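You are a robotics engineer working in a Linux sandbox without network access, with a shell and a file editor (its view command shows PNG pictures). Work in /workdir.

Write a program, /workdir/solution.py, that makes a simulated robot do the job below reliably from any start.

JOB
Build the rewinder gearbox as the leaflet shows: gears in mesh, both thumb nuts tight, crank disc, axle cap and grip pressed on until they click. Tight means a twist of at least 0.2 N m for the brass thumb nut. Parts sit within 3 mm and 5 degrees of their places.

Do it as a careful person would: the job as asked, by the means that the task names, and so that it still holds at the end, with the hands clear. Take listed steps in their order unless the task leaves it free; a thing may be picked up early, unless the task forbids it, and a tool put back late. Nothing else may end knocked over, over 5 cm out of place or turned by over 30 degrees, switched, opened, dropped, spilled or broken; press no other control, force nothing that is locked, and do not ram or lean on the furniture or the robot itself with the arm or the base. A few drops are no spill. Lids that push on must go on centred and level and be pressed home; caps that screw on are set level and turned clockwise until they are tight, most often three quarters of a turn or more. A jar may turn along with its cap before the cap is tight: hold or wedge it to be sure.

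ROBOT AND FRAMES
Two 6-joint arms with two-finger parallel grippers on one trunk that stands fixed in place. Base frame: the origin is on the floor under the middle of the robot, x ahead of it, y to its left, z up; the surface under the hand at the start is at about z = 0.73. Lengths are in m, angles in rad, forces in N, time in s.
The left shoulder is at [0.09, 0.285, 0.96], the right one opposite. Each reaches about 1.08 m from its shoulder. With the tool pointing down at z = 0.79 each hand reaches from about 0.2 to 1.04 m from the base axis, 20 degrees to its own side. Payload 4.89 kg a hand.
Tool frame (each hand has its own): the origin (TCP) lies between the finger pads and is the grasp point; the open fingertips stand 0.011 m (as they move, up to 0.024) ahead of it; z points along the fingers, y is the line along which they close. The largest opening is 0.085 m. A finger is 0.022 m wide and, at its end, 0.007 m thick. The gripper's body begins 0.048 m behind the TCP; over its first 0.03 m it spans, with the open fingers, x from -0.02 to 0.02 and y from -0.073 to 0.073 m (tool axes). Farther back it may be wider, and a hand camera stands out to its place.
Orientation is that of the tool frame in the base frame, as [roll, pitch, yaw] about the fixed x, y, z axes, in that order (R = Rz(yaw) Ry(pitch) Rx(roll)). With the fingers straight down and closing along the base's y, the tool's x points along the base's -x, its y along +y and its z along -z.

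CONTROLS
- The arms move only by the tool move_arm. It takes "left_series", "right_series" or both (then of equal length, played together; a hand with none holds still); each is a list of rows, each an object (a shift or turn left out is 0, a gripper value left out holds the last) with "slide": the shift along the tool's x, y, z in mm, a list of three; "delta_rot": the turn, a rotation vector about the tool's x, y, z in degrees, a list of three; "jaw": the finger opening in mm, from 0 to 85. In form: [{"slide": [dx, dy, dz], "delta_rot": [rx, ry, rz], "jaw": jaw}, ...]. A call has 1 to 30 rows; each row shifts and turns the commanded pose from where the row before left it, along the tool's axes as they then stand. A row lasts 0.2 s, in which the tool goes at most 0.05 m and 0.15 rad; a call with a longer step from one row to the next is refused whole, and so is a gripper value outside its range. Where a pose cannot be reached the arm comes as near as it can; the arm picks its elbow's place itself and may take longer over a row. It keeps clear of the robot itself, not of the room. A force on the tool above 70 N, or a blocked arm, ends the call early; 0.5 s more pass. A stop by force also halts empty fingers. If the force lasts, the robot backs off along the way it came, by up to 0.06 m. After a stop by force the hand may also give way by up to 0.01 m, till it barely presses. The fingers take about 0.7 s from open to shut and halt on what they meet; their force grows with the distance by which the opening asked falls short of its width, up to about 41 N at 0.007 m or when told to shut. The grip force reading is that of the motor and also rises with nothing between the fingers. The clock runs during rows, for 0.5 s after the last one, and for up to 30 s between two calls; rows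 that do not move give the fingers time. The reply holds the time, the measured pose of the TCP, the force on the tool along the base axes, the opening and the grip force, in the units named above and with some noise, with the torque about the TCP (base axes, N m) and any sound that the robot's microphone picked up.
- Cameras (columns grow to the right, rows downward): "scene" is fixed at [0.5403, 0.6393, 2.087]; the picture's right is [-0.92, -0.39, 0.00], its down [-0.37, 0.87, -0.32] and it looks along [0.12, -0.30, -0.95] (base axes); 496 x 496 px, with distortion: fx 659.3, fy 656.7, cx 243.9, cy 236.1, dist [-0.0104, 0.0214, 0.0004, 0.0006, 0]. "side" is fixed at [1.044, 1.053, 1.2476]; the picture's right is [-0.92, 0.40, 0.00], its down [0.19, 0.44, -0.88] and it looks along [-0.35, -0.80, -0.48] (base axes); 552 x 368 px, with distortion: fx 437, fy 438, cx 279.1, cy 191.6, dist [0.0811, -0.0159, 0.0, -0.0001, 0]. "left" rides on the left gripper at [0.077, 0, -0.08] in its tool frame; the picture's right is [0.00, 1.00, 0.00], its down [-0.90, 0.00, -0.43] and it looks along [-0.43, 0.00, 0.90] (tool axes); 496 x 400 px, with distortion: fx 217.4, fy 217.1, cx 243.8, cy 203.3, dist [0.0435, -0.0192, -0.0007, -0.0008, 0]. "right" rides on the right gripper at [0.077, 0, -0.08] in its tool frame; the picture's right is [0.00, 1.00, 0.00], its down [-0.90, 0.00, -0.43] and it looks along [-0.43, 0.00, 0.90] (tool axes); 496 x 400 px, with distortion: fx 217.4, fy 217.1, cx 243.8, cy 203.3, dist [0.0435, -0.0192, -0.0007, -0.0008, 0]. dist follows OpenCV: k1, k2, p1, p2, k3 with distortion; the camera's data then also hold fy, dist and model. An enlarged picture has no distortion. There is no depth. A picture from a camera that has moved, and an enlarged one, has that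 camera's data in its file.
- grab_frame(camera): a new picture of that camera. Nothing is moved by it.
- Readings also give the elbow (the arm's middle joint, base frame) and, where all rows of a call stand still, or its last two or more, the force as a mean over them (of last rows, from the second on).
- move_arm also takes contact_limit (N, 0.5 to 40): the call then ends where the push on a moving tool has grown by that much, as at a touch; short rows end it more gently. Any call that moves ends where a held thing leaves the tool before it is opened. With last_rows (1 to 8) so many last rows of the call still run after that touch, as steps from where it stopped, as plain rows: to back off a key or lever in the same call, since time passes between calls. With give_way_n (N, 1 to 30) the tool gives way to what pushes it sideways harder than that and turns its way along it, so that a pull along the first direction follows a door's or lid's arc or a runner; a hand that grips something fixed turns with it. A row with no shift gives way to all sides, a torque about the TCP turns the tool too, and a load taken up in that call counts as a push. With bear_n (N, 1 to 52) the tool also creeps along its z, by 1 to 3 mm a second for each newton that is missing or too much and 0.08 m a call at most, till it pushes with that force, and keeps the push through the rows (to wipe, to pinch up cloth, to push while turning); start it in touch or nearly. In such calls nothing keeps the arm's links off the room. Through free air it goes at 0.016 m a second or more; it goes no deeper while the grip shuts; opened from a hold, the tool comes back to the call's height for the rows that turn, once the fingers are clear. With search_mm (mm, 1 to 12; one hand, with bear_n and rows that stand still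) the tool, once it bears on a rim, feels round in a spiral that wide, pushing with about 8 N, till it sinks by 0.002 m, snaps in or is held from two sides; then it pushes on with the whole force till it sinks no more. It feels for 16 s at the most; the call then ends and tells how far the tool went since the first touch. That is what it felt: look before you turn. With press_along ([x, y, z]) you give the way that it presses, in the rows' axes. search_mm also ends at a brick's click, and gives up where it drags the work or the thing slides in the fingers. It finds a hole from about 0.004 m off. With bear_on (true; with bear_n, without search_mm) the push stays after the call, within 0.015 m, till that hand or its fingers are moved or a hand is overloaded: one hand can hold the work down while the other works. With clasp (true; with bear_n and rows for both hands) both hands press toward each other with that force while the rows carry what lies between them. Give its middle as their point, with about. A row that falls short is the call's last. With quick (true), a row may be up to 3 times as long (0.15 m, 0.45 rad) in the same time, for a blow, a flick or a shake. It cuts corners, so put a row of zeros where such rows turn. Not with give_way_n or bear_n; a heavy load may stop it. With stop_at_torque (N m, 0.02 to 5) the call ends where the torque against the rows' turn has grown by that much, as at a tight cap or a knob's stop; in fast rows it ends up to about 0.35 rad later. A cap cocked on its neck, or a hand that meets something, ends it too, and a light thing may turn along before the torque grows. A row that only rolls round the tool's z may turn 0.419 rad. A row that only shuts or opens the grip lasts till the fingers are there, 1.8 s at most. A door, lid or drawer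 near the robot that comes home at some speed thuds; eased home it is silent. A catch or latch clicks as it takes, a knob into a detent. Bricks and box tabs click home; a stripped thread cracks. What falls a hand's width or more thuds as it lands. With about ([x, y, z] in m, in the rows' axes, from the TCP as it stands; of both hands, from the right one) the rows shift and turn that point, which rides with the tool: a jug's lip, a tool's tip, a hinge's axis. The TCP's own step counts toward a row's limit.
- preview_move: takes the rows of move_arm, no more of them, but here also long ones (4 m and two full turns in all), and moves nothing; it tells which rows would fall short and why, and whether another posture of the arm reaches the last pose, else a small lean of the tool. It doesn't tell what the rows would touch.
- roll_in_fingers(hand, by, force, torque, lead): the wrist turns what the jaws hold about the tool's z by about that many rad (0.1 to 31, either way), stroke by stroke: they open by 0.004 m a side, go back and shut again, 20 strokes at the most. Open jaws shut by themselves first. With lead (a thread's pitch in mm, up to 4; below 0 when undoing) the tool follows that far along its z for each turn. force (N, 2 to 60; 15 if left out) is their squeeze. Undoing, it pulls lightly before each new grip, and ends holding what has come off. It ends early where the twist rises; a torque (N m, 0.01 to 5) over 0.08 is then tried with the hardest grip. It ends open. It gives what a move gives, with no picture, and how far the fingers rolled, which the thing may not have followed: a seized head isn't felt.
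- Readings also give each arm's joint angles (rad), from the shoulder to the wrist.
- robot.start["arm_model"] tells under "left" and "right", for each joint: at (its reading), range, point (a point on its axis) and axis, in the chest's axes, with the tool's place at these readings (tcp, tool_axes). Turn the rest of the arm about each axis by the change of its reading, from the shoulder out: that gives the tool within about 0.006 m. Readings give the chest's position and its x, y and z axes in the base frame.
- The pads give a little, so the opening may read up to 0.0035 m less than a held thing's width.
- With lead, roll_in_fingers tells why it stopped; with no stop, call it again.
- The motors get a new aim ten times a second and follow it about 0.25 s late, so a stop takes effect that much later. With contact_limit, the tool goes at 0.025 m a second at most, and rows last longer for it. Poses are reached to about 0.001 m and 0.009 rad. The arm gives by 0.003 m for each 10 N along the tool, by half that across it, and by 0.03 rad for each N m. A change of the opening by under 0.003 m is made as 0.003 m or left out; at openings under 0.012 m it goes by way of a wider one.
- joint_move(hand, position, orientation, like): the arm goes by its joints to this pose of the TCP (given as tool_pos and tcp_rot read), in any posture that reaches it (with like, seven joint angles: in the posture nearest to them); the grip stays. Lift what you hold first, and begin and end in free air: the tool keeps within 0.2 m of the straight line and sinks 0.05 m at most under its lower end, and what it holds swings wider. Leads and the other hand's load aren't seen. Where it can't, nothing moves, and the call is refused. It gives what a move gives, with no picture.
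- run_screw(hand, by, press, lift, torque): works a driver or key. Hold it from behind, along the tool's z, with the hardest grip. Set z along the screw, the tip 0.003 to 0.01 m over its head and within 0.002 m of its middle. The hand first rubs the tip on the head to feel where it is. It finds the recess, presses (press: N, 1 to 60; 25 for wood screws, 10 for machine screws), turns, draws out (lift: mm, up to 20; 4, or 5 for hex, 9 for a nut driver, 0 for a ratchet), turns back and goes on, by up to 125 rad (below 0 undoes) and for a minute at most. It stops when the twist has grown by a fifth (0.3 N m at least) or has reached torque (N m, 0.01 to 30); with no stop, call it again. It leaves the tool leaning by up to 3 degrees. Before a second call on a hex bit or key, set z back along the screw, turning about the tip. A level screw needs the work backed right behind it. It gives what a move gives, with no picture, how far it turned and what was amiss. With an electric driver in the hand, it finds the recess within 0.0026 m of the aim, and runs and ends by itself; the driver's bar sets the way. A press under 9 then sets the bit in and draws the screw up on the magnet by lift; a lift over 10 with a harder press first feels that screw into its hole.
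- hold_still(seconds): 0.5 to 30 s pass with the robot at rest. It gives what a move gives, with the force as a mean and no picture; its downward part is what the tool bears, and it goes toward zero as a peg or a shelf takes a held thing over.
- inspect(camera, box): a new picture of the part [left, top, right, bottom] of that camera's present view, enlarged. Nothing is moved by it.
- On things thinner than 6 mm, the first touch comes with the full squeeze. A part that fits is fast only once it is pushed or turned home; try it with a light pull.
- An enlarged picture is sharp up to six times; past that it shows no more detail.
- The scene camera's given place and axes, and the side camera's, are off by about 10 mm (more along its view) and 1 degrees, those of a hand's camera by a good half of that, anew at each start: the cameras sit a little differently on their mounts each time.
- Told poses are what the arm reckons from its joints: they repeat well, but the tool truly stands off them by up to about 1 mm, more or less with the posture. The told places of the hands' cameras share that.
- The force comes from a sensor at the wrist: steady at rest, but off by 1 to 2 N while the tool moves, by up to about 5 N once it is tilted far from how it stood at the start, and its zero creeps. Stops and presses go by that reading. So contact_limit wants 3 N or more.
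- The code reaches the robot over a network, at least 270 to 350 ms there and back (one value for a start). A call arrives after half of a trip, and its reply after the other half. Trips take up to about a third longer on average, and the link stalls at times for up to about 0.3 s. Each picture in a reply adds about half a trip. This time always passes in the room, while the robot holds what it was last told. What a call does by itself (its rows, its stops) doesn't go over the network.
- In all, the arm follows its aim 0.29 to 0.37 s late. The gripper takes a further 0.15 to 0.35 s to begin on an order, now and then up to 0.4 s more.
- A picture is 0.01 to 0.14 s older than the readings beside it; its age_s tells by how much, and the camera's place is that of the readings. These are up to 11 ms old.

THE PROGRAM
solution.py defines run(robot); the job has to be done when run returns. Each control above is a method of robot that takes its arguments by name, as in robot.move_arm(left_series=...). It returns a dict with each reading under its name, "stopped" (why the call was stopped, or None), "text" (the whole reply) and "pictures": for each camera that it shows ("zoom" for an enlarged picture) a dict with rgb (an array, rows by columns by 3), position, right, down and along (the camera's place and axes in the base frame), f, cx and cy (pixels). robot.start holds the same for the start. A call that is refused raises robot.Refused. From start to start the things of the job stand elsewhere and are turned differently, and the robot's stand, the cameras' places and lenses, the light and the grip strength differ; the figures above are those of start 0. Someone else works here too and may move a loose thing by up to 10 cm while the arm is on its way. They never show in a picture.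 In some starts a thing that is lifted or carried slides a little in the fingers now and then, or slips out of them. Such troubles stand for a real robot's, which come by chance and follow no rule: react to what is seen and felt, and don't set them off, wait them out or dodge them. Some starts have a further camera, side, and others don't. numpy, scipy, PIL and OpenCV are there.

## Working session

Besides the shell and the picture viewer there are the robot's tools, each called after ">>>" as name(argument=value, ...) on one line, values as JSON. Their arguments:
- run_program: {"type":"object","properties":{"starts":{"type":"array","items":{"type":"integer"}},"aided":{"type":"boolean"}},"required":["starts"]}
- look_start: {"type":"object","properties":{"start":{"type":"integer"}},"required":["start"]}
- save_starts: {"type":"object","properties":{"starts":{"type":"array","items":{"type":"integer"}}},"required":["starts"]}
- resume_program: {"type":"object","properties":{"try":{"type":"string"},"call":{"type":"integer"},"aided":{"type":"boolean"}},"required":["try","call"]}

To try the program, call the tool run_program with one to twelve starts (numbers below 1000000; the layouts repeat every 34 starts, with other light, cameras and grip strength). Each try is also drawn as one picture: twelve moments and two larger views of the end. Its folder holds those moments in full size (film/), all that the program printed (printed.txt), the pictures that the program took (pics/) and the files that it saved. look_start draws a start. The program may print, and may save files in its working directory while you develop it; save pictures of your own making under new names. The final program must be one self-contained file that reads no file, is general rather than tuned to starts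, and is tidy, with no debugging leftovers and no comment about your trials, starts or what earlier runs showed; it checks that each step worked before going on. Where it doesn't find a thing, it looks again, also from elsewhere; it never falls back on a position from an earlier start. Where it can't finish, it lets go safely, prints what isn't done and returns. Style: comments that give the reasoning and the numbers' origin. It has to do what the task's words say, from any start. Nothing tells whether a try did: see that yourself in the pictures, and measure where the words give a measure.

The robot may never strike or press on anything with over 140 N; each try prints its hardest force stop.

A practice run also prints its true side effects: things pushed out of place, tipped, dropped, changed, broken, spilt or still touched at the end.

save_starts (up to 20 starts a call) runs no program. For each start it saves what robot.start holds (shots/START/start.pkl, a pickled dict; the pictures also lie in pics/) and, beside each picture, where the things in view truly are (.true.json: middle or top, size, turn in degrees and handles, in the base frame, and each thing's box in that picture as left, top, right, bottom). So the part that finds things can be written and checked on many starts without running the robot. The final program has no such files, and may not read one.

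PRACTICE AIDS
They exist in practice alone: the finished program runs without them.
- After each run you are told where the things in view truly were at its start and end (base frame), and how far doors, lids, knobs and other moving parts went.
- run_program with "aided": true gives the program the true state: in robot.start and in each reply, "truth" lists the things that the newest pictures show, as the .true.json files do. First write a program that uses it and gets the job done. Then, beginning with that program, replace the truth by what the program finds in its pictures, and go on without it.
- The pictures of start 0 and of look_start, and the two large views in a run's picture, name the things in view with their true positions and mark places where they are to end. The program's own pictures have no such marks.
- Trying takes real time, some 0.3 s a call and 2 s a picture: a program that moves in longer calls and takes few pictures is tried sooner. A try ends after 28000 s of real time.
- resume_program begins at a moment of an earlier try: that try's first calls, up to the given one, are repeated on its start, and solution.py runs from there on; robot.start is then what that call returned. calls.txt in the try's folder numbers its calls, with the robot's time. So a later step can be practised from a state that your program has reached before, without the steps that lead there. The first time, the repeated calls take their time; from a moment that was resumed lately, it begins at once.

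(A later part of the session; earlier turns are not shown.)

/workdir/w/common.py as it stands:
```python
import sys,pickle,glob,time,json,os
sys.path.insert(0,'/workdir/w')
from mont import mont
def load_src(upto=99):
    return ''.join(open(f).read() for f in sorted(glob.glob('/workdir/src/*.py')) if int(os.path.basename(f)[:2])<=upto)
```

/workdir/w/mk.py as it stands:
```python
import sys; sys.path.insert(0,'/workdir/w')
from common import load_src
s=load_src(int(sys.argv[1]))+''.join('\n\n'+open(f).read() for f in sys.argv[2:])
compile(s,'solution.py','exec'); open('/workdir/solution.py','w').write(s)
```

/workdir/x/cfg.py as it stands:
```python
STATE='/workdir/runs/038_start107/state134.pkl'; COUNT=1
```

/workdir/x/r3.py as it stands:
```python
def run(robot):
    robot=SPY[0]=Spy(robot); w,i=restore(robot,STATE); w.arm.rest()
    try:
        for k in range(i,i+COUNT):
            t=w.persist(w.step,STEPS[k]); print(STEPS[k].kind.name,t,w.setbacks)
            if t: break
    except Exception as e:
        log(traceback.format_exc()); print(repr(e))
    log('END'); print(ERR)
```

```bash
cd /workdir; cat src/90_builder.py
```

```text
# ---------------------------------------------------------------------------
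# Building the gearbox
# ---------------------------------------------------------------------------

HOVER = 5 * MM     # a part's foot over the tip of its pin while it is lined up
SEATED = 2.5 * MM  # the job allows 3 mm; a gear that rests tooth on tooth is 6 mm high
TIGHT = 0.2        # N m, from the job's words
PITCH = 1.0        # mm, of the studs' M6 thread
TRIES = 6          # for each step

# The leaflet's steps in its order.
STEPS = (Seat(RED, PINS[0], foot=9, tip=55),
         Seat(SHORT, PINS[1], foot=9, tip=55),
         Seat(YELLOW, PINS[1], foot=18, tip=55),
         Seat(MEDIUM, PINS[2], foot=9, tip=55),
         Seat(GREEN, PINS[2], foot=27, tip=55),
         Seat(TALL, PINS[3], foot=9, tip=70),
         Seat(BLUE, PINS[3], foot=36, tip=70),
         *(Seat(PILLAR, x, foot=8, tip=62) for x in STUDS),
         Seat(BRIDGE, 0, foot=46, tip=70, mouth=62),
         *(Seat(NUT, x, foot=52, tip=62, stop=58) for x in STUDS),
         Seat(DISC, PINS[3], foot=53.5, tip=70, mouth=63, stop=55.5),
         Seat(CAP, PINS[3], foot=63.5, tip=70, stop=65.5),
         Seat(GRIP, CRANK, foot=9.5, tip=28.5, stop=11, bearer=DISC))


class Builder(Handler):
    def track_crank(self):
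        """The disc turns with the gears; its crank pin shows how far. Returns whether that was under 20 degrees."""
        disc = self.bench.built(DISC)
        views, weights = [self.close_look(disc, 6 * MM)], stiff((0.15, 0.15, 0.3), (0.1, 0.1, 30))
        ways = [disc.pose.R @ R for R in spins(5)]
        guess = search(views, DISC, ways, disc.middle, 0, disc.pose.p[2] + PLUS_MINUS * MM)[0]
        fit = best(refine(views, DISC, Pose(disc.pose.p, R), (1.5, 0.8, 0.5, 0.3), weights)
                   for R in (disc.pose.R, guess.R))
        before, disc.pose = disc.pose, levelled(Pose(disc.pose.p, fit.pose.R))
        return angle_between(before.R[:, 0], disc.pose.R[:, 0]) < 20 * DEG

    def line_up(self, seat):
        """Bring the load's foot over its pin, by what the camera shows of both. Returns the height to let go at."""
        bench, arm = self.bench, self.arm
        for _ in range(3):
            plan = plan_seating(bench, seat, self.load.pose, self.grasp.width)
            if not plan:
                self.set_down()
                raise Trouble(f'no room to put the {seat.kind.name} on')
            _, seated, lift = plan
            # It may hang lower than it did, so it arrives 12 mm higher than it is lined up.
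            upright = Pose(self.load.pose.p, swing(self.load.pose.axis, -UP) @ self.load.pose.R)
            self.travel(seated.shifted(UP * (seat.rise + HOVER + 12 * MM)) @ upright.inverse())
            if self.base_stands() and (seat.bearer is BASE or self.track_crank()):
                break
        else:
            raise Trouble('the base is not where it seemed')
        # Each move lands some 0.3 mm off by chance, so the corrections are averaged over three stations.
        for count, above in enumerate(np.array([8, 4, 0]) * MM, 1):
            part = self.measure_load()
            if not part or angle_between(self.load.pose.axis, -UP) > 6 * DEG:
                self.set_down()
                raise Trouble(f'the {seat.kind.name} has shifted in the fingers')
            goal = seat.pose(bench).shifted(UP * (seat.rise + HOVER + above))
            off = goal.p - part.p
            if np.linalg.norm(off[:2]) < 1.5 * MM:
                off[:2] /= count
            # One view tells a lean to about a degree; less than that is left alone.
            righted = swing(part.axis, UP) if angle_between(part.axis, UP) > 2 * DEG else np.eye(3)
            spin = 0 if seat.kind.round else wrap(bearing(goal.R[:, 0]) - bearing(part.R[:, 0]))
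            arm.move(arm.aim.turned(turn(UP * spin) @ righted, part.p).shifted(off), step=0.008)
        return lift

    def work_down(self, seat, bottom, lift):
        """Feel the lined-up load down its pin. bottom is the tool's height with the part home. Returns what is left."""
        arm, kind = self.arm, seat.kind
        free, pin = arm.force, seat.pose(self.bench).p

        def sink():
            arm.feel(UP * min(bottom + lift - 0.5 * MM - arm.aim.p[2], -0.5 * MM), TOUCH, 2 * MM)

        def left():
            return arm.pose.p[2] - bottom - lift - seat.rest

        sink()
        if arm.pose.p[2] - bottom > seat.entered:
            arm.play([arm.aim] * 2, bear_n=5, search_mm=4)
        for twist in (5, 5, -15, -5, 12.5):
            if left() < (1.5 * MM if kind is BRIDGE else SEATED) or arm.pose.p[2] - bottom > seat.entered:
                break
            if kind.teeth:
                # Tooth meets tooth: ease it and turn it by part of a tooth. The arm yields 0.15 mm to each newton.
                eased = arm.aim.shifted(np.clip((arm.force - free) * (1, 1, 0) * 0.15 * MM, -MM, MM) + UP * 1.5 * MM)
                arm.move(eased, eased.turned(turn(UP * twist * DEG), pin))
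                sink()
            elif kind is BRIDGE and twist > 0:
                # The studs are thicker below their thread. A degree of turn sweeps both holes over that shoulder.
                arm.play([arm.aim @ Pose(R=turn(UP * a * DEG / 2)) for a in (0, 0, 1, 2, 1, 0, -1, -2, -1, 0, 0)],
                         bear_n=5)
            else:
                arm.play([arm.aim] * 2, bear_n=8, search_mm=1.5)
        return left()

    def lower(self, seat):
        """Thread the load on its pin and take it down as far as it goes."""
        arm = self.arm
        for _ in range(2):
            lift = self.line_up(seat)
            hover = arm.aim.p[2]
            if self.work_down(seat, hover - seat.rise - HOVER, lift) < SEATED + 0.5 * MM:
                return
            # One that can't be drawn off again is let go on its pin; the look that follows tells how it sits.
            if arm.feel(UP * (hover + 8 * MM - arm.aim.p[2]), 1.5 * TOUCH) > HOVER + 8 * MM:
                return
        self.set_down()
        raise Trouble(f'the {seat.kind.name} does not go on its pin')

    def base_too_far(self):
        """The pillars need the most reach. The base is best moved while it is bare, so then 3 mm more are asked for."""
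        mounted = self.bench.mounted
        return (sum(t.kind is PILLAR for t in mounted) < PILLAR.count
                and not in_reach(self.bench.base.pose, 4 * MM if mounted else 7 * MM))

    def put_on(self, seat):
        for _ in range(4):
            if not self.load and self.base_too_far():
                self.bring_base_near()
        if self.load and self.load.kind is not seat.kind:
            self.set_down()
        if not self.load:
            self.fetch(seat)
        self.arm.heard = ''
        self.lower(seat)
        self.bench.mounted[STEPS.index(seat):] = [Thing(seat.kind, self.in_hand()[0].pose, sure=False)]
        if seat.kind is NUT:
            # Half a turn takes up the thread while the nut is still held square.
            self.load, centred_tool = None, self.arm.aim
            self.arm.roll(np.pi, PITCH, TIGHT)
            self.arm.move(centred_tool)
        else:
            self.let_go(8 * MM)
        self.back_out()

    def inspect_seat(self, seat):
        """The pose in which a close look finds the part on its pin, or None if two looks from two sides don't."""
        bench, kind, rays = self.bench, seat.kind, [UP]
        # The pin holds the part in place, but the crank pin can swing aside.
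        swing_mm = 0.2 if seat.bearer is BASE else 2
        for _ in range(2):
            self.travel(self.eye.viewpoint(bench, bench.mounted[-1], rays))
            if not self.base_stands():
                self.travel(self.eye.viewpoint(bench, bench.mounted[-1], rays))
            pose = seat.pose(bench)
            span = np.vstack([pose(kind.corners), pose(kind.corners + UP * seat.rise / 2)])
            views = [self.eye.zoom(span, 5 * MM, self.screens(bench.mounted[-1]))]
            rays.append(views[0].camera.p - pose.p)
            ways = [pose.R @ R for R in (spins(10) if kind is DISC else [np.eye(3)])]
            guess = search(views, kind, ways, pose(kind.middle), 2 * int(swing_mm) * MM,
                           pose.p[2] + np.array([-2 * MM, seat.rise]))[0]
            fit = best(refine(views, kind, start, (1.5, 0.8, 0.5, 0.3), stiff((0.2, swing_mm, 9), (1, 1, 9), pose.R))
                       for coarse in (guess, pose.shifted(UP * seat.rest / 2)) for start in phases(kind, coarse))
            if fit.share > 0.45 and fit.colour > 0.1:
                return fit.pose
        return None

    def is_on(self, seat, within):
        """Look whether the part is on its pin, at most within over its seat. One that has stuck counts as loose."""
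        bench, kind, home = self.bench, seat.kind, seat.pose(self.bench)
        # Till the look has told, the hand keeps clear of where the part was last, or else of its seat.
        if len(bench.mounted) == STEPS.index(seat):
            on_pin = [t for t in bench.loose if t.kind is kind and np.linalg.norm((t.pose.p - home.p)[:2]) < 5 * MM]
            bench.loose = [t for t in bench.loose if t not in on_pin]
            bench.mounted.append(on_pin[0] if on_pin else Thing(kind, home))
        bench.mounted[-1].sure = False
        pose = self.inspect_seat(seat)
        bench.mounted.pop()
        if not pose:
            return False
        bench.loose = [t for t in bench.loose if t.kind is not kind or (t.sure and not self.over_base(t.middle))]
        if seat.bearer is DISC:
            disc = bench.built(DISC)
            disc.pose = Pose(disc.pose.p, turn(UP * bearing(pose.p - disc.pose.p)))
        home = seat.pose(bench)
        height = (pose(kind.corners) - home(kind.corners))[:, 2].max()
        if kind is BRIDGE:
            # A lean of 0.7 degrees, which one view can feign, lifts its far end by this; a stuck end is 6 mm high.
            height -= 1.5 * MM
        if height > seat.rest + SEATED:
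            bench.loose.append(Thing(kind, pose))
            return False
        home = home.shifted(UP * (within if height <= within + SEATED else seat.rest))
        bench.mounted.append(Thing(kind, levelled(Pose(home.p, pose.R)) if kind is DISC else home))
        return height <= within + SEATED

    def reach_over(self, seat, height, opening, gap):
        """Bring the upright hand over the mounted part. Returns the tool's pose with the fingertips at height on it.

        The tips are those at the gap to which the fingers will shut.
        """
        bench, part = self.bench, self.bench.mounted[-1]
        for _ in range(3):
            tools = [Pose(seat.pose(bench).p + UP * (height + fingertip(gap)), pointing(bearing(part.pose.R[:, 0]) + a))
                     for a in np.arange(0, 360, 15) * DEG]
            tools = [tool for tool in tools if Posture(tool.shifted(UP * 20 * MM)).possible(0.002)]
            if not tools:
                raise Trouble(f'the {seat.kind.name} is out of reach')
            # The camera sees most of the base when the fingers close across it.
            tool = max(tools, key=lambda t: min(bench.room(t.shifted(UP * 3 * MM), opening) / MM, 1.5)
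                       + abs(t.R[:, 1] @ bench.base.pose.R[:, 1]) - 0.1 * Posture(t).roll ** 2)
            self.travel(tool.shifted(UP * 20 * MM), opening)
            before = seat.pose(bench)
            if self.base_stands():
                tool = tool.shifted(seat.pose(bench).p - before.p)
                self.arm.move(tool.shifted(UP * 15 * MM))
                return tool
        raise Trouble('the base is not where it seemed')

    def twist_home(self):
        """Shut on the nut and turn on. Returns the highest torque that it stood.

        The pads slip at 0.2 to 0.4 N m, by how they lie on the nut's 16 facets, so they go over a whole one.
        """
        arm, torques = self.arm, []
        free, opening = arm.moment[2], arm.opening
        arm.set_jaw(0)
        while len(torques) < 9 and (len(torques) < 2 or TIGHT / 3 < max(torques) < 2 * TIGHT):
            arm.play([arm.aim @ Pose(R=turn(UP * 3 * DEG))])
            torques.append(arm.moment[2] - free)
        arm.set_jaw(opening)
        return max(torques)

    def tighten(self, seat):
        """Run the nut down, some six turns, and make it tight with a quarter to spare."""
        arm, width = self.arm, NUT.holds[0, 0]
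        # The fingertips stay 5.5 mm over the bridge, since each call follows the thread down by up to 3 mm.
        tool = self.reach_over(seat, 5.5 * MM, width + 12 * MM, width)
        if arm.feel(tool.p - arm.aim.p, TOUCH) > MM:
            raise Trouble('the fingers do not get round the thumb nut')
        torque = 0
        for _ in range(5):
            arm.roll(31 if torque < TIGHT / 2 else 3, PITCH, 1.5 * TIGHT)
            arm.move(tool, jaw=width + 12 * MM)
            torque = max(torque, self.twist_home())
            if torque > 1.25 * TIGHT:
                return
        if torque < TIGHT:
            raise Trouble('the thumb nut does not get tight')

    def press(self, seat):
        """Push the part home with the fingertips, a little harder each time, till it is heard to snap in."""
        arm = self.arm
        # On the disc the fingers stand either side of the axle; a push fit takes 45 N at the most.
        top, gap = (DISC.drums[0, 4], 18 * MM) if seat.kind is DISC else (seat.kind.height, 0.0)
        tool = self.reach_over(seat, top, gap, gap)
        if arm.feel(tool.p - UP * 2 * MM - arm.aim.p, TOUCH, 2 * MM) > seat.rest + 7 * MM:
            raise Trouble(f'the fingers do not get to the {seat.kind.name}')
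        for force in (12, 20, 28, 36, 44, 52):
            arm.play([arm.aim] * 8, bear_n=force)
            if 'snap' in arm.heard or 'click' in arm.heard:
                break
        else:
            raise Trouble(f'the {seat.kind.name} did not click')
        part = self.bench.mounted[-1]
        part.pose = Pose(seat.pose(self.bench).p, part.pose.R)
        # The push bends open fingers in, so that they count as holding the disc till they are opened wider.
        arm.play([arm.pose.shifted(UP * z * MM) for z in (-3, -3, -3, -3, 6)], jaw=1.4 * gap)
        arm.aim = arm.pose

    def step(self, seat):
        """One try at a step of the leaflet. After a setback, a look tells how far the step has got."""
        if self.load or not (self.setbacks and self.is_on(seat, seat.rest)):
            self.put_on(seat)
            if not self.is_on(seat, seat.rest):
                raise Trouble(f'the {seat.kind.name} is not on its seat')
        if seat.kind is NUT:
            self.tighten(seat)
            self.back_out()
            if not self.is_on(seat, 0.0):
                raise Trouble('the thumb nut is not down on the bridge')
        elif seat.rest:
            self.press(seat)
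            self.back_out()

    def recover(self):
        """After a trouble: feel whether the load is still there, and get the hand into free air."""
        arm = self.arm
        arm.rest()
        # Fingers that have lost a part shut on nothing, or on its pin.
        if self.load and abs(arm.opening - self.grasp.shut) > 3 * MM:
            self.note_fall(self.let_go(8 * MM))
        elif not self.load:
            arm.set_jaw(min(arm.opening + 8 * MM, OPEN))
        if self.bench and self.room(arm.aim, arm.opening) < 10 * MM:
            self.back_out()

    def persist(self, action, *arguments):
        """Try till it works. Returns None, or the last trouble."""
        self.setbacks, trouble = 0, None
        for _ in range(TRIES):
            try:
                if trouble:
                    self.recover()
                action(*arguments)
                return None
            except (Trouble, self.robot.Refused) as error:
                self.setbacks, trouble = self.setbacks + 1, error
        return trouble

    def withdraw(self):
        """Leave the hand empty and clear. A part that finds no place is lowered by feel where it is."""
        if self.load and self.setbacks < 2:
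            self.set_down()
        elif self.load:
            self.arm.feel(UP * (self.bench.table - self.underside(self.arm.aim)), TOUCH)
            self.let_go(12 * MM)
            self.back_out()
        if self.bench:
            self.travel(HUB)


def run(robot):
    builder = Builder(robot)
    trouble, left = builder.persist(builder.survey) or builder.persist(builder.take_stock), list(STEPS)
    while left and not trouble:
        trouble = builder.persist(builder.step, left[0])
        if not trouble:
            del left[0]
    if trouble:
        builder.persist(builder.recover)
        print(f'Stopped: {trouble}. Not done: ' + ', '.join(seat.kind.name for seat in left) + '.')
    if builder.persist(builder.withdraw):
        print('The hand could not be drawn clear.')
    elif not trouble:
        print('The gearbox is built.')
```

```bash
cd /workdir; echo "STATE='/workdir/runs/038_start117/state459.pkl'; COUNT=3" > x/cfg.py; python3 w/mk.py 90 x/dev.py x/r3.py x/cfg.py; ls runs/038_start117; sed -n '/state459/,$p' runs/038_start117/log.txt | cut -c1-220 | head -60
```

```text
calls.txt
film
film.png
log.txt
ov
pics
printed.txt
scene19.pkl
solution.py
state105.pkl
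state128.pkl
state151.pkl
state175.pkl
state199.pkl
state237.pkl
state260.pkl
state286.pkl
state307.pkl
state330.pkl
state354.pkl
state405.pkl
state459.pkl
state511.pkl
state546.pkl
459 1112s === STEP 12 crank disc state459
462 1121s   feel 39.9 left 0.0 dF [-0.3 -0.2  1. ]
464 1125s pick crank disc True 0.81 shift [ 0.25 -0.07 -0.17] tilt 0 lean 0 w 48.0/48.1 [-0.04  0.   23.99]
468 1130s   base True 0.79 3 [-0.   -0.06 -0.13] [-0.04 -0.03  0.07]
469 1130s   load 0.72 [ 0.35 -0.42 24.21] axis [-0.49 -0.26] at [51.54  0.41 87.41] yaw 2.80
471 1134s   load 0.73 [ 0.34 -0.44 24.23] axis [-0.33 -0.25] at [51.66  0.65 83.48] yaw 0.10
473 1136s   load 0.73 [ 0.35 -0.41 24.19] axis [-0.59 -0.26] at [51.63  0.35 78.  ] yaw -0.46
475 1141s   feel 22.0 left 1.3 dF [0.1 0.2 0.7]
475 1141s lift 0 lower crank disc -1.2
477 1145s   feel 32.9 left 0.0 dF [-0.6 -0.5 -0.7]
480 1148s   base True 0.67 2 [0.11 0.26 0.38] [ 0.01 -0.01  0.01]
481 1148s seat crank disc True 0.83/0.91 [-0.47 -0.16  1.44] tilt 0.2 top 1.5
486 1158s   base True 0.70 3 [-0.25 -0.11  0.12] [ 0.01  0.08 -0.12]
488 1164s   feel 17.0 left 3.7 dF [0.8 0.  0.9]
492 1174s    ~ move_arm {'bear_n': 36} None ['heard: snap']
493 1177s pressed [-1.9 -0.2 16.1] [51.67  0.71 86.6 ] w 26.8
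494 1178s    ~ move_arm {'contact_limit': 4.5} stopped in row 4 (left hand): the held thing left the tool; the commanded pose is now the measured one []
494 1178s TROUBLE in feel stopped in row 4 (left hand): the held thing left the tool; the commanded pose is now the measured one
497 1184s   feel 23.1 left 0.0 dF [ 0.4 -1.   0.1]
497 1184s recovered, load False
501 1186s   base True 0.64 3 [-0.24  0.11  0.54] [0.06 0.13 0.18]
502 1186s seat crank disc True 0.82/0.99 [-0.12 -0.03  0.06] tilt 0.2 top 0.2
506 1192s   base True 0.64 3 [-0.15  0.2   0.12] [ 0.03  0.09 -0.13]
508 1198s   feel 16.9 left 2.4 dF [-0.3 -0.7  1.1]
510 1202s pressed [0.2 1.7 1.1] [51.86 -0.15 90.87] w 25.2
511 1204s   feel 19.8 left 0.0 dF [ 0.3 -0.8 -0.9]
511 1204s === STEP 13 axle cap state511
515 1213s   feel 40.1 left 0.0 dF [-0.8 -0.6  1.6]
517 1216s pick axle cap True 0.76 shift [0.28 0.15 0.05] tilt 0 lean 0 w 13.0/12.8 [-0.06  0.   28.41]
521 1220s   base True 0.72 3 [-0.1  -0.13  0.2 ] [-0.01  0.11  0.04]
522 1220s   load 0.61 [ 0.26 -0.3  28.66] axis [ 0.17 -0.04] at [51.96  0.97 86.77] 
524 1224s   load 0.63 [ 0.29 -0.27 28.69] axis [ 0.22 -0.01] at [51.8  -0.13 83.14] 
526 1225s   load 0.59 [ 0.28 -0.25 28.67] axis [ 0.23 -0.02] at [52.04 -0.24 79.11] 
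528 1230s   feel 12.0 left 2.7 dF [0.6 0.9 0.2]
528 1230s lift 0 lower axle cap 0.2
530 1233s   feel 21.1 left 0.0 dF [-0.3 -0.9 -0.2]
534 1235s   base True 0.69 3 [ 0.08  0.03 -0.11] [ 0.04  0.1  -0.03]
535 1235s seat axle cap True 0.75/0.94 [0.01 0.05 1.58] tilt 0.1 top 1.6
539 1239s   base True 0.75 3 [ 0.01 -0.12  0.08] [-0.01  0.09  0.15]
541 1245s   feel 16.8 left 3.5 dF [0.  1.  0.2]
544 1252s    ~ move_arm {'bear_n': 28} None ['heard: snap']
545 1254s pressed [ 0.6  2.  10.4] [ 51.3    0.34 100.64] w 0.0
546 1255s   feel 7.0 left 0.0 dF [ 0.4 -0.4 -9.7]
546 1255s === STEP 14 grip state546
551 1270s   feel 39.8 left 0.0 dF [-0.3 -1.2  0.9]
553 1273s pick grip True 0.74 shift [ 0.38 -0.3  -0.03] tilt 53 lean 36 w 13.0/12.8 [ 5.67 -0.   36.48]
556 1284s   feel 26.5 left 3.4 dF [ 0.3 -0.1  0.1]
558 1288s set down [742.95 573.85 754.76] tilt 2
562 1294s examine grip sure 0.74/0.71 [743.63 573.62 755.92] len 170 tilt 0 low 12.4
565 1308s   feel 40.0 left 0.0 dF [0.  0.6 1.2]
567 1311s pick grip True 0.76 shift [-0.09  0.05  0.02] tilt 0 lean 0 w 13.0/12.8 [ 0.35 -0.   33.58]
571 1315s   base True 0.76 3 [-0.18  0.06  0.41] [-0.01  0.11  0.06]
572 1315s   disc 0.82 yaw 0.4
573 1315s   load 0.57 [ 0.66 -0.46 33.64] axis [-1.14  0.05] at [69.44  1.1  99.8 ] 
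575 1320s   load 0.58 [ 0.62 -0.59 33.65] axis [-0.93  0.1 ] at [69.03 -0.01 95.01] 
577 1322s   load 0.60 [ 0.59 -0.65 33.66] axis [-0.75 -0.16] at [69.09  0.15 90.7 ] 
579 1327s   feel 24.5 left 2.3 dF [0.3 0.3 0.6]
579 1327s lift 0 lower grip 0.3
581 1331s   feel 27.9 left 0.0 dF [-0.2  0.4 -1.2]
585 1333s   base True 0.71 3 [ 0.19 -0.07  0.59] [ 0.06  0.09 -0.06]
```

>>> resume_program(try="038_start117", call=459)

```text
start 117: the program ran to its end; ended at 1330 s after 122 calls; force stops 0; side effects: none; picture: runs/040_start117/film.png
truly, at the start (base frame, m): gearbox base middle [0.73, 0.401, 0.777], turned -135.0 degrees; train gear middle [0.907, 0.586, 0.76], turned 22.0 degrees; short gear spacer middle [0.618, 0.579, 0.734], turned 160.0 degrees; train gear middle [0.846, 0.395, 0.755], turned -12.0 degrees; medium gear spacer middle [0.73, 0.593, 0.751], turned 9.0 degrees; train gear middle [1.007, 0.633, 0.747], turned -148.0 degrees; tall gear spacer middle [0.802, 0.564, 0.755], turned 49.0 degrees; train gear middle [0.742, 0.717, 0.743], turned 17.0 degrees; gearbox pillar middle [0.736, 0.301, 0.761], turned -50.0 degrees; gearbox pillar middle [0.621, 0.185, 0.761], turned -135.0 degrees; gearbox bridge middle [0.639, 0.472, 0.754], turned -135.0 degrees; brass thumb nut middle [0.589, 0.282, 0.748], turned 144.0 degrees; brass thumb nut middle [0.425, 0.217, 0.748], turned -148.0 degrees; crank disc middle [0.481, 0.17, 0.756], turned -31.0 degrees; axle cap middle [0.627, 0.224, 0.749], turned -128.0 degrees; crank grip middle [0.537, 0.28, 0.748], turned 0.0 degrees
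truly, at the end (base frame, m): gearbox base middle [0.731, 0.402, 0.777], turned -136.0 degrees; train gear middle [0.768, 0.439, 0.769], turned 26.0 degrees; short gear spacer middle [0.743, 0.414, 0.755], turned 172.0 degrees; train gear middle [0.743, 0.414, 0.773], turned 25.0 degrees; medium gear spacer middle [0.718, 0.39, 0.76], turned 25.0 degrees; train gear middle [0.718, 0.39, 0.777], turned -26.0 degrees; tall gear spacer middle [0.694, 0.366, 0.765], turned 78.0 degrees; train gear middle [0.694, 0.366, 0.792], turned 32.0 degrees; gearbox pillar middle [0.656, 0.329, 0.769], turned -6.0 degrees; gearbox pillar middle [0.805, 0.475, 0.769], turned -75.0 degrees; gearbox bridge middle [0.731, 0.402, 0.791], turned -136.0 degrees; brass thumb nut middle [0.656, 0.329, 0.8], turned 172.0 degrees; brass thumb nut middle [0.805, 0.475, 0.8], turned -103.0 degrees; crank disc middle [0.694, 0.366, 0.809], turned -136.0 degrees; axle cap middle [0.694, 0.366, 0.812], turned -83.0 degrees; crank grip middle [0.681, 0.354, 0.818], turned 117.0 degrees
crank disc None 0
axle cap None 0
grip None 0
[]
```

```bash
cd /workdir; cut -c1-220 runs/040_start117/log.txt | head -80
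```

```text
460 1116s === STEP 12 crank disc state460
464 1124s   feel 39.9 left 0.0 dF [ 0.  -0.2  0.7]
466 1128s pick crank disc True 0.80 shift [ 0.42 -0.12 -0.15] tilt 0 lean 0 w 48.0/48.1 [-0.1  -0.   24.79]
470 1133s   base True 0.79 3 [0.04 0.06 0.17] [-0.03 -0.03  0.09]
471 1133s   load 0.71 [ 0.35 -0.39 25.  ] axis [-0.51 -0.16] at [50.63  0.12 86.72] yaw 2.28
473 1137s   load 0.72 [ 0.35 -0.4  25.05] axis [-0.26 -0.29] at [51.67 -0.1  82.35] yaw 0.28
475 1138s   load 0.72 [ 0.36 -0.41 25.04] axis [-0.33 -0.28] at [51.54 -0.34 79.47] yaw -0.18
477 1143s   feel 22.0 left 9.4 dF [ 0.3 -0.2  0. ]
478 1148s    ~ move_arm {'bear_n': 5, 'search_mm': 4} stopped in row 2 (left hand): it sank and bears again, or is held from two sides; the commanded pose is now the measured one ['the left tool went since the first touc
478 1148s lift 0 lower crank disc -1.3
480 1152s   feel 32.2 left 0.0 dF [ 0.2 -0.3 -0.3]
483 1155s   base True 0.67 2 [ 0.26 -0.02  0.29] [ 0.02  0.   -0.08]
484 1155s seat crank disc True 0.83/0.95 [ 0.29 -0.01  0.48] tilt 0.3 top 0.6
489 1166s   base True 0.58 3 [-0.51  0.14  0.26] [ 0.02  0.1  -0.05]
491 1171s   feel 17.2 left 3.5 dF [ 0.  -0.1  0.4]
494 1179s    ~ move_arm {'bear_n': 28} None ['heard: snap']
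495 1181s pressed [1.6 1.3 0.3] [51.89 -0.23 93.67] w 25.2
496 1183s   feel 21.5 left 0.0 dF [-1.8  0.2  0.4]
496 1183s === STEP 13 axle cap state496
500 1192s   feel 40.0 left 0.0 dF [ 0.   0.5 -0.2]
502 1195s pick axle cap True 0.77 shift [0.15 0.23 0.04] tilt 0 lean 0 w 13.0/12.8 [-0.08 -0.   28.11]
506 1199s   base True 0.73 3 [-0.01 -0.25  0.09] [0.04 0.09 0.13]
507 1199s   load 0.66 [ 0.14 -0.29 28.26] axis [-0.2  -0.01] at [51.73  0.78 87.24] 
509 1202s   load 0.63 [ 0.13 -0.28 28.26] axis [-0.12  0.04] at [52.33 -0.38 82.97] 
511 1204s   load 0.62 [ 0.13 -0.29 28.26] axis [-0.08  0.06] at [51.46 -0.09 78.48] 
513 1208s   feel 12.0 left 0.0 dF [ 0.2 -0.1  4.3]
513 1208s lift 0 lower axle cap -0.1
515 1212s   feel 23.9 left 0.0 dF [-0.4 -0.1  0.6]
519 1214s   base True 0.68 3 [0.04 0.21 0.11] [ 0.06  0.07 -0.17]
520 1214s seat axle cap True 0.78/0.92 [-0.01 -0.03  2.23] tilt 0.1 top 2.2
524 1218s   base True 0.77 3 [-0.01 -0.15  0.02] [0.01 0.06 0.15]
526 1224s   feel 17.0 left 3.1 dF [-0.2 -0.1  0.7]
529 1232s    ~ move_arm {'bear_n': 28} None ['heard: snap']
530 1234s pressed [1.  1.7 1.3] [ 51.44   0.57 108.73] w 0.0
531 1235s   feel 6.6 left 0.0 dF [-0.5 -0.2 -0.3]
531 1235s === STEP 14 grip state531
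535 1248s   feel 40.1 left 0.0 dF [-0.6  0.1 -0.2]
537 1251s pick grip True 0.75 shift [ 0.34 -0.07 -0.05] tilt 53 lean 36 w 13.0/12.8 [ 5.96  0.   38.83]
540 1262s   feel 26.5 left 2.8 dF [ 0.1 -0.5  0.2]
542 1266s set down [743.26 574.21 754.77] tilt 2
546 1271s examine grip sure 0.75/0.68 [743.95 574.55 755.86] len 172 tilt 0 low 12.4
549 1284s   feel 40.0 left 0.0 dF [ 0.4 -0.3 -0.4]
551 1287s pick grip True 0.75 shift [-0.37 -0.36  0.02] tilt 0 lean 0 w 13.0/12.8 [ 0.49  0.   33.24]
555 1291s   base True 0.74 3 [-0.46  0.04  0.08] [0.09 0.14 0.03]
556 1291s   disc 0.83 yaw -0.5
557 1291s   load 0.60 [ 0.88 -0.65 33.37] axis [-0.67 -0.15] at [69.48  0.25 98.04] 
559 1295s   load 0.60 [ 0.82 -0.45 33.34] axis [-0.66  0.12] at [69.22 -0.03 96.26] 
561 1297s   load 0.63 [ 0.87 -0.44 33.35] axis [-0.77 -0.06] at [69.54  0.42 90.26] 
563 1302s   feel 24.5 left 2.0 dF [ 0.7 -0.2  0.9]
563 1302s lift 0 lower grip -0.0
565 1307s   feel 28.2 left 0.0 dF [ 0.2  0.1 -0.8]
569 1309s   base True 0.69 3 [ 0.21 -0.18  0.4 ] [0.08 0.09 0.  ]
570 1309s seat grip True 0.82/0.85 [ 0.15 -0.9   2.2 ] tilt 0.6 top 2.3
574 1313s   base True 0.75 3 [-0.07  0.09  0.05] [0.04 0.1  0.07]
576 1319s   feel 16.9 left 2.8 dF [-1.   0.9  1.2]
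579 1326s    ~ move_arm {'bear_n': 28} None ['heard: snap']
580 1328s pressed [-0.2  1.2  1.1] [ 69.31  -0.42 120.7 ] w 0.0
581 1329s   feel 3.8 left 0.0 dF [ 0.5  0.2 -0.1]
581 1329s END
```

```bash
cd /workdir; python3 w/mk.py 90; wc solution.py; awk 'length>120{print FILENAME": "FNR": "length}' solution.py; grep -n -i -E "debug|trial|start [0-9]|run [0-9]|pickle|open\(|print\(|truth|earlier|TODO|log\(" solution.py; python3 -m pyflakes solution.py 2>&1 | head; sed -n 1,330p solution.py
```

```text
  2337  15295 118424 solution.py
424:    image = np.log(cv2.GaussianBlur(view.rgb.astype(np.float32), (0, 0), 0.6) + 25)
1423:    def viewpoint(self, bench, thing, earlier):
1424:        """A free tool pose with a clear view of the thing, from another side than the earlier rays."""
1433:                fresh = min([angle_between(ray, other) for other in earlier] + [45 * DEG])
2333:        print(f'Stopped: {trouble}. Not done: ' + ', '.join(seat.kind.name for seat in left) + '.')
2335:        print('The hand could not be drawn clear.')
2337:        print('The gearbox is built.')
python3.13: No module named pyflakes
"""Builds the rewinder gearbox with the left hand, in the leaflet's order.

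The scene camera finds the board and tells roughly where the parts lie. The hand's camera then fits
a model of each part to the edges in enlarged pictures: before it is taken, in the fingers, and on its
pin. Every approach is made by feel, and a step that did not work is tried again after a new look.

Lengths are in m and angles in rad, unless a table or a docstring says mm or degrees.
"""
import copy
import functools
import itertools

import cv2
import numpy as np
from scipy.optimize import least_squares
from scipy.spatial.transform import Rotation

MM = 0.001
DEG = np.pi / 180
EX, EY, UP = np.eye(3)


# ---------------------------------------------------------------------------
# Geometry
# ---------------------------------------------------------------------------

def unit(v):
    return v / np.maximum(np.linalg.norm(v, axis=-1, keepdims=True), 1e-12)


def turn(vector):
    """Rotation matrix of a rotation vector."""
    return cv2.Rodrigues(np.asarray(vector, float))[0]


def turn_vector(matrix):
    return Rotation.from_matrix(matrix).as_rotvec()


def nearest_turn(matrix):
    """The rotation nearest to a matrix whose columns were rounded or averaged."""
    left, _, right = np.linalg.svd(matrix)
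    return left @ right


def angle_between(a, b):
    return float(np.arccos(np.clip(unit(a) @ unit(b), -1, 1)))


def swing(a, b):
    """The smallest rotation that takes direction a to direction b."""
    axis = np.cross(a, b)
    if np.linalg.norm(axis) < 1e-9:
        axis = np.cross(a, EX if abs(a[0]) < 0.9 else EY)
    return turn(unit(axis) * angle_between(a, b))


def wrap(angle):
    return (angle + np.pi) % (2 * np.pi) - np.pi


def level(angle):
    """Horizontal unit vector with this bearing."""
    return np.array([np.cos(angle), np.sin(angle), 0.0])


def bearing(v):
    return float(np.arctan2(v[1], v[0]))


class Pose:
    """A rigid frame. pose(points) maps its points to the parent frame."""

    def __init__(self, p=(0, 0, 0), R=np.eye(3)):
        self.p = np.array(p, float)
        self.R = np.array(R, float)

    def __call__(self, points):
        return np.asarray(points) @ self.R.T + self.p

    def __matmul__(self, other):
        return Pose(self(other.p), self.R @ other.R)

    def local(self, points):
        return (np.asarray(points) - self.p) @ self.R

    def inverse(self):
        return Pose(-self.R.T @ self.p, self.R.T)

    def shifted(self, by):
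        return Pose(self.p + by, self.R)

    def turned(self, rotation, about):
        return Pose(about + rotation @ (self.p - about), rotation @ self.R)

    @property
    def axis(self):
        return self.R[:, 2]


# ---------------------------------------------------------------------------
# Shapes: what the cameras look for and what the hand must keep clear of
# ---------------------------------------------------------------------------

class Shape:
    """A part made of upright drums and boxes, with the edges that show on it.

    All arguments are in mm, in the part's own frame (z = 0 at its foot).
    drums: (x, y, radius, z0, z1)      solids whose rims and sides are edges
    boxes: (x, y, half x, half y, z0, z1)
    rings: (x, y, radius, z)           further circles: bores and painted dots
    teeth: (count, root radius, tip radius, z0, z1) of a gear's wheel
    bulk:  drums that hide things but have no clean edges (pinions, domes)
    """

    def __init__(self, tint, drums=(), boxes=(), rings=(), teeth=None, bulk=()):
        self.tint = tint
        self.drums = np.array(drums, float).reshape(-1, 5) * MM
        self.boxes = np.array(boxes, float).reshape(-1, 6) * MM
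        self.rings = np.array(rings, float).reshape(-1, 4) * MM
        self.solids = np.vstack([self.drums, np.array(bulk, float).reshape(-1, 5) * MM])
        self.teeth = teeth
        if teeth:
            _, root, tip, z0, z1 = teeth
            self.solids = np.vstack([self.solids, np.array([0, 0, (root + tip) / 2, z0, z1]) * MM])
        self.hulls = [np.vstack([circle(x, y, r, z, 16)[0] for z in (z0, z1)])
                      for x, y, r, z0, z1 in self.solids]
        self.hulls += [np.array(list(itertools.product((x - a, x + a), (y - b, y + b), (z0, z1))))
                       for x, y, a, b, z0, z1 in self.boxes]
        self.corners = np.vstack(self.hulls)
        self.low, self.high = self.corners.min(axis=0) - 2.5 * MM, self.corners.max(axis=0) + 2.5 * MM
        self.height = self.corners[:, 2].max()
        self.middle = np.array([0, 0, self.height / 2])
        self.radius = teeth[2] * MM if teeth else np.hypot(*self.corners[:, :2].T).max()
        self.extent = np.hypot(self.radius, self.height / 2)
        self._creases = {}

    def creases(self, step, with_teeth):
        """Points and tangents of the edges that do not depend on the viewpoint."""
        if (step, with_teeth) not in self._creases:
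            rims = [(x, y, r, z) for x, y, r, z0, z1 in self.drums for z in (z0, z1)]
            found = [circle(x, y, r, z, max(12, int(2 * np.pi * r / step)))
                     for x, y, r, z in [*rims, *self.rings]]
            for x, y, a, b, z0, z1 in self.boxes:
                loop = [(x - a, y - b), (x + a, y - b), (x + a, y + b), (x - a, y + b)]
                for (c, d), z in itertools.product(zip(loop, loop[1:] + loop[:1]), (z0, z1)):
                    found.append(line((*c, z), (*d, z), step))
            if self.teeth and with_teeth:
                found += tooth_edges(*self.teeth)
            self._creases[step, with_teeth] = [np.vstack(a) for a in zip(*found)]
        return self._creases[step, with_teeth]

    def edges(self, eye, step, with_teeth=True):
        """Points and tangents of the edges that can be seen from eye."""
        found = [self.creases(step, with_teeth)]
        for x, y, r, z0, z1 in self.drums:
            away = np.hypot(eye[0] - x, eye[1] - y)
            if away > 1.3 * r:
                for side in (-1, 1):
                    at = r * level(bearing(eye - (x, y, 0)) + side * np.arccos(r / away))
                    found.append(line(at + (x, y, z0), at + (x, y, z1), step))
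        points, tangents = (np.vstack(a) for a in zip(*found))
        seen = ~self.hides(points, eye, -0.06 * MM)
        return points[seen], tangents[seen]

    def hides(self, points, eye, margin):
        """Which points have a solid, grown by margin, between them and eye."""
        ray = eye - points
        ray[np.abs(ray) < 1e-9] = 1e-9

        def slab(k, low, high):
            a = (low - margin - points[:, k, None]) / ray[:, k, None]
            b = (high + margin - points[:, k, None]) / ray[:, k, None]
            return np.minimum(a, b), np.maximum(a, b)

        def cut(*spans):
            enter = np.max([s[0] for s in spans], axis=0)
            leave = np.min([s[1] for s in spans], axis=0)
            return ((enter < leave) & (leave > 0) & (enter < 1)).any(axis=1)

        x, y, r, z0, z1 = self.solids.T
        dx, dy = points[:, :1] - x, points[:, 1:2] - y
        square = (ray[:, :2] ** 2).sum(axis=1, keepdims=True)
        nearest = -(dx * ray[:, :1] + dy * ray[:, 1:2]) / square
        half = np.sqrt(np.maximum(nearest ** 2 - (dx ** 2 + dy ** 2 - (r + margin) ** 2) / square, 0))
        hidden = cut((nearest - half, nearest + half), slab(2, z0, z1))
        x, y, a, b, z0, z1 = self.boxes.T
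        return hidden | cut(slab(0, x - a, x + a), slab(1, y - b, y + b), slab(2, z0, z1))

    def distance(self, points):
        """Signed distance of points (own frame) from the solids."""
        px, py, pz = (points[..., k, None] for k in range(3))
        x, y, r, z0, z1 = self.solids.T
        if self.teeth:
            r = np.append(r[:-1], self.radius)
        gaps = [[np.hypot(px - x, py - y) - r, np.maximum(z0 - pz, pz - z1)]]
        x, y, a, b, z0, z1 = self.boxes.T
        gaps.append([np.abs(px - x) - a, np.abs(py - y) - b, np.maximum(z0 - pz, pz - z1)])
        each = [np.linalg.norm(np.maximum(g, 0), axis=0) + np.minimum(np.max(g, axis=0), 0) for g in gaps]
        return np.concatenate(each, axis=-1).min(axis=-1)


def circle(x, y, r, z, count):
    a = np.arange(count) * 2 * np.pi / count
    return (np.c_[x + r * np.cos(a), y + r * np.sin(a), np.full(count, z)],
            np.c_[-np.sin(a), np.cos(a), np.zeros(count)])


def line(start, end, step):
    start, end = np.array(start, float), np.array(end, float)
    count = max(1, round(np.linalg.norm(end - start) / step))
    share = (np.arange(count)[:, None] + 0.5) / count
    return start + share * (end - start), np.tile(unit(end - start), (count, 1))


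def tooth_edges(count, root, tip, z0, z1):
    """Flanks of a wheel's teeth on its two faces, and the root circle between them."""
    outline = [((root + 0.5, 1.3), (root + 2.0, 1.3)), ((tip - 2.0, 1.15), (tip - 0.3, 0.45))]
    found = []
    for k, z in itertools.product(range(count), (z0, z1)):
        spin = turn(UP * 2 * np.pi * k / count) * MM
        for ((r0, w0), (r1, w1)), side in itertools.product(outline, (-1, 1)):
            found.append(line(spin @ (r0, side * w0, z), spin @ (r1, side * w1, z), 2 * MM))
    return found


# ---------------------------------------------------------------------------
# The kit. Sizes (mm) were measured in enlarged pictures of the hand's camera.
# ---------------------------------------------------------------------------

class Kind(Shape):
    """A sort of part: its shape, how many there are, and where the pads may take it.

    holds: (size between the pads, and the heights between which it has that size).
    A reversible part is the same either way up; a round one has no front.
    """

    def __init__(self, name, tint, holds=(), count=1, reversible=False, round=True, **shape):
        super().__init__(tint, **shape)
        self.name, self.count, self.reversible, self.round = name, count, reversible, round
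        self.holds = np.array(holds, float) * MM
        # The lean from which it safely falls back on its foot: 30 degrees short of tipping.
        # A wheel has its weight within 8 mm of a foot 50 mm wide, so that it tips only at over 72 degrees.
        foot = np.hypot(*self.corners[self.corners[:, 2] < MM, :2].T).max(initial=0)
        self.steadiness = 62 * DEG if foot > 20 * MM else max(np.arctan2(foot, self.height / 2) - 30 * DEG, 0)
        self.skin = np.vstack([self.corners, self.creases(6 * MM, False)[0]])


def gear(tint, hub=(), pinion=True):
    """A wheel of 24 teeth under a pinion of 10, and on some a hub (radius, top)."""
    holds = [(51.4, 0.8, 7.3)] + ([(2 * r, 17, top) for r, top in hub] or [(22.7, 8, 15.5)])
    return Kind(f'{tint} gear', tint, holds, teeth=(24, 21.35, 25.7, 0.85, 7.2),
                drums=[(0, 0, 21.35, 0, 7.9), (0, 0, 7.3, 7.9, 17)] + [(0, 0, r, 17, top) for r, top in hub],
                rings=[(0, 0, 2.68, z) for z in (0, hub[0][1] if hub else 17)],
                bulk=[(0, 0, 11, 8, 15.5)] * pinion)


def tube(name, tint, radius, height, bore, count=1):
    return Kind(name, tint, [(2 * radius, 0, height)], count, reversible=True,
                drums=[(0, 0, radius, 0, height)], rings=[(0, 0, bore, 0), (0, 0, bore, height)])


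def knob(name, tint, seam, shoulder):
    """A tube that a dome of 3 mm closes at the top. A seam shows where the bore ends."""
    return Kind(name, tint, [(13, 0, shoulder)], drums=[(0, 0, 6.5, 0, shoulder)],
                rings=[(0, 0, 2.7, 0), (0, 0, 6.5, seam)],
                bulk=[(0, 0, 5, shoulder, shoulder + 1.5), (0, 0, 3, shoulder, shoulder + 3)])


PINS = (-51.75, -17.25, 17.25, 51.75)     # along the base, from the red dot to the blue one
PIN_TIPS = (55, 55, 55, 70)
STUDS = (-103.75, 103.75)
STUD_TIP = 62
CRANK = 17.5                              # the crank pin's distance from the disc's middle
BASE_DOTS = [(tint, (x, -30, 8)) for tint, x in zip(('red', 'yellow', 'green', 'blue'), PINS)]
BRIDGE_DOT = ('blue', (68.8, 0, 6))

BASE = Kind('base', 'grey', [(70, 2, 8)], round=False, boxes=[(0, 0, 118, 35, 3, 8)],
            drums=[(x, 0, 6.9, 8, 9) for x in PINS] + [(x, 0, 3, 8, STUD_TIP - 1.3) for x in STUDS]
            + [(x, 0, 2.5, 9, tip - 1) for x, tip in zip(PINS, PIN_TIPS)],
            rings=[(x, -30, 3.3, 8) for x in PINS], bulk=[(x, 0, 3, 0, 3) for x in STUDS])
BRIDGE = Kind('bridge', 'grey', [(28, 0, 6)], round=False, boxes=[(0, 0, 116, 14, 0, 6)],
              rings=[(x, 0, 3.25, 6) for x in STUDS] + [(x, 0, 2.7, 6) for x in PINS[:3]]
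              + [(PINS[3], 0, 7.7, 6), (68.8, 0, 3.3, 6)])
RED, YELLOW, GREEN = gear('red', [(5.9, 36)]), gear('yellow', [(5.9, 27)]), gear('green')
BLUE = gear('blue', [(5.5, 27)], pinion=False)
SHORT, MEDIUM, TALL = (tube(f'{size} spacer', 'white', 7, height, 2.65)
                       for size, height in (('short', 9), ('medium', 18), ('tall', 27)))
PILLAR = tube('pillar', 'black', 8, 38, 3.27, count=2)
NUT = Kind('thumb nut', 'brass', [(24.5, 3.5, 12.6)], count=2, drums=[(0, 0, 12.25, 3.5, 12.7)],
           rings=[(0, 0, 3.25, 13), (0, 0, 3.25, 0)], bulk=[(0, 0, 6, 0, 3.5)])
DISC = Kind('crank disc', 'orange', [(48, 0, 9)], round=False,
            drums=[(0, 0, 24, 0, 9), (CRANK, 0, 2.9, 9, 27.3)], rings=[(0, 0, 5.65, z) for z in (0, 9)])
CAP = knob('axle cap', 'red', 6.9, 10)
GRIP = knob('grip', 'purple', 19.6, 24)
# Large parts come first, so that a small one is not looked for on top of them.
# From afar the three spacers all look like the medium one.
LOOSE_KINDS = (BRIDGE, RED, YELLOW, GREEN, BLUE, DISC, NUT, PILLAR, GRIP, CAP, MEDIUM)

# The work place: a board 12 mm thick, the leaflet that leans away behind it, and the two
# rests that hold the bridge 9 mm over the board. The leaflet's frame is in the board's.
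BOARD = Kind('board', 'tan', round=False, boxes=[(0, 0, 350, 150, 0, 12)])
LEAFLET = Kind('leaflet', 'white', boxes=[(0, 0, 215, 3, 0, 305)])
LEAFLET_FOOT = Pose((0, 0.172, 0), turn(-EX * 30 * DEG))
RESTS = Kind('bridge rests', 'grey', boxes=[(x, 0, 5, 21, -9, 0) for x in (-59, 59)])
TABLE_HEIGHT = 0.73


# ---------------------------------------------------------------------------
# Vision: pictures, a coarse search by templates and a fine fit to edges
# ---------------------------------------------------------------------------

# Hue (degrees), its tolerance, and the saturation range over which a pixel
# begins to count. Yellow and brass share the board's hue, so they need more
# saturation; the cutting mat is a bluer green (hue 150) than the gear.
HUES = {'red': (358, 11, 0.25, 0.45), 'orange': (19, 9, 0.40, 0.60), 'yellow': (47, 13, 0.50, 0.70),
        'brass': (40, 13, 0.48, 0.68), 'green': (122, 17, 0.15, 0.35), 'blue': (222, 16, 0.30, 0.50),
        'purple': (266, 20, 0.22, 0.42), 'tan': (42, 22, 0.08, 0.2)}
# Red, green and blue of the board and of the white table, as ratios, in a picture without a colour cast.
BOARD_COLOUR, TABLE_COLOUR = (1.07, 1, 0.835), (1.015, 1, 0.965)


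def colour_gains(pixels, colour):
    """The factors for red, green and blue that give most of these pixels their true colour."""
    gains = colour / np.maximum(np.median(pixels, axis=0), 1)
    return np.clip(gains / gains[1], 0.8, 1.25)


def table_gains(rgb):
    """colour_gains for a picture of the whole work place, in whose middle the brightest is the table."""
```

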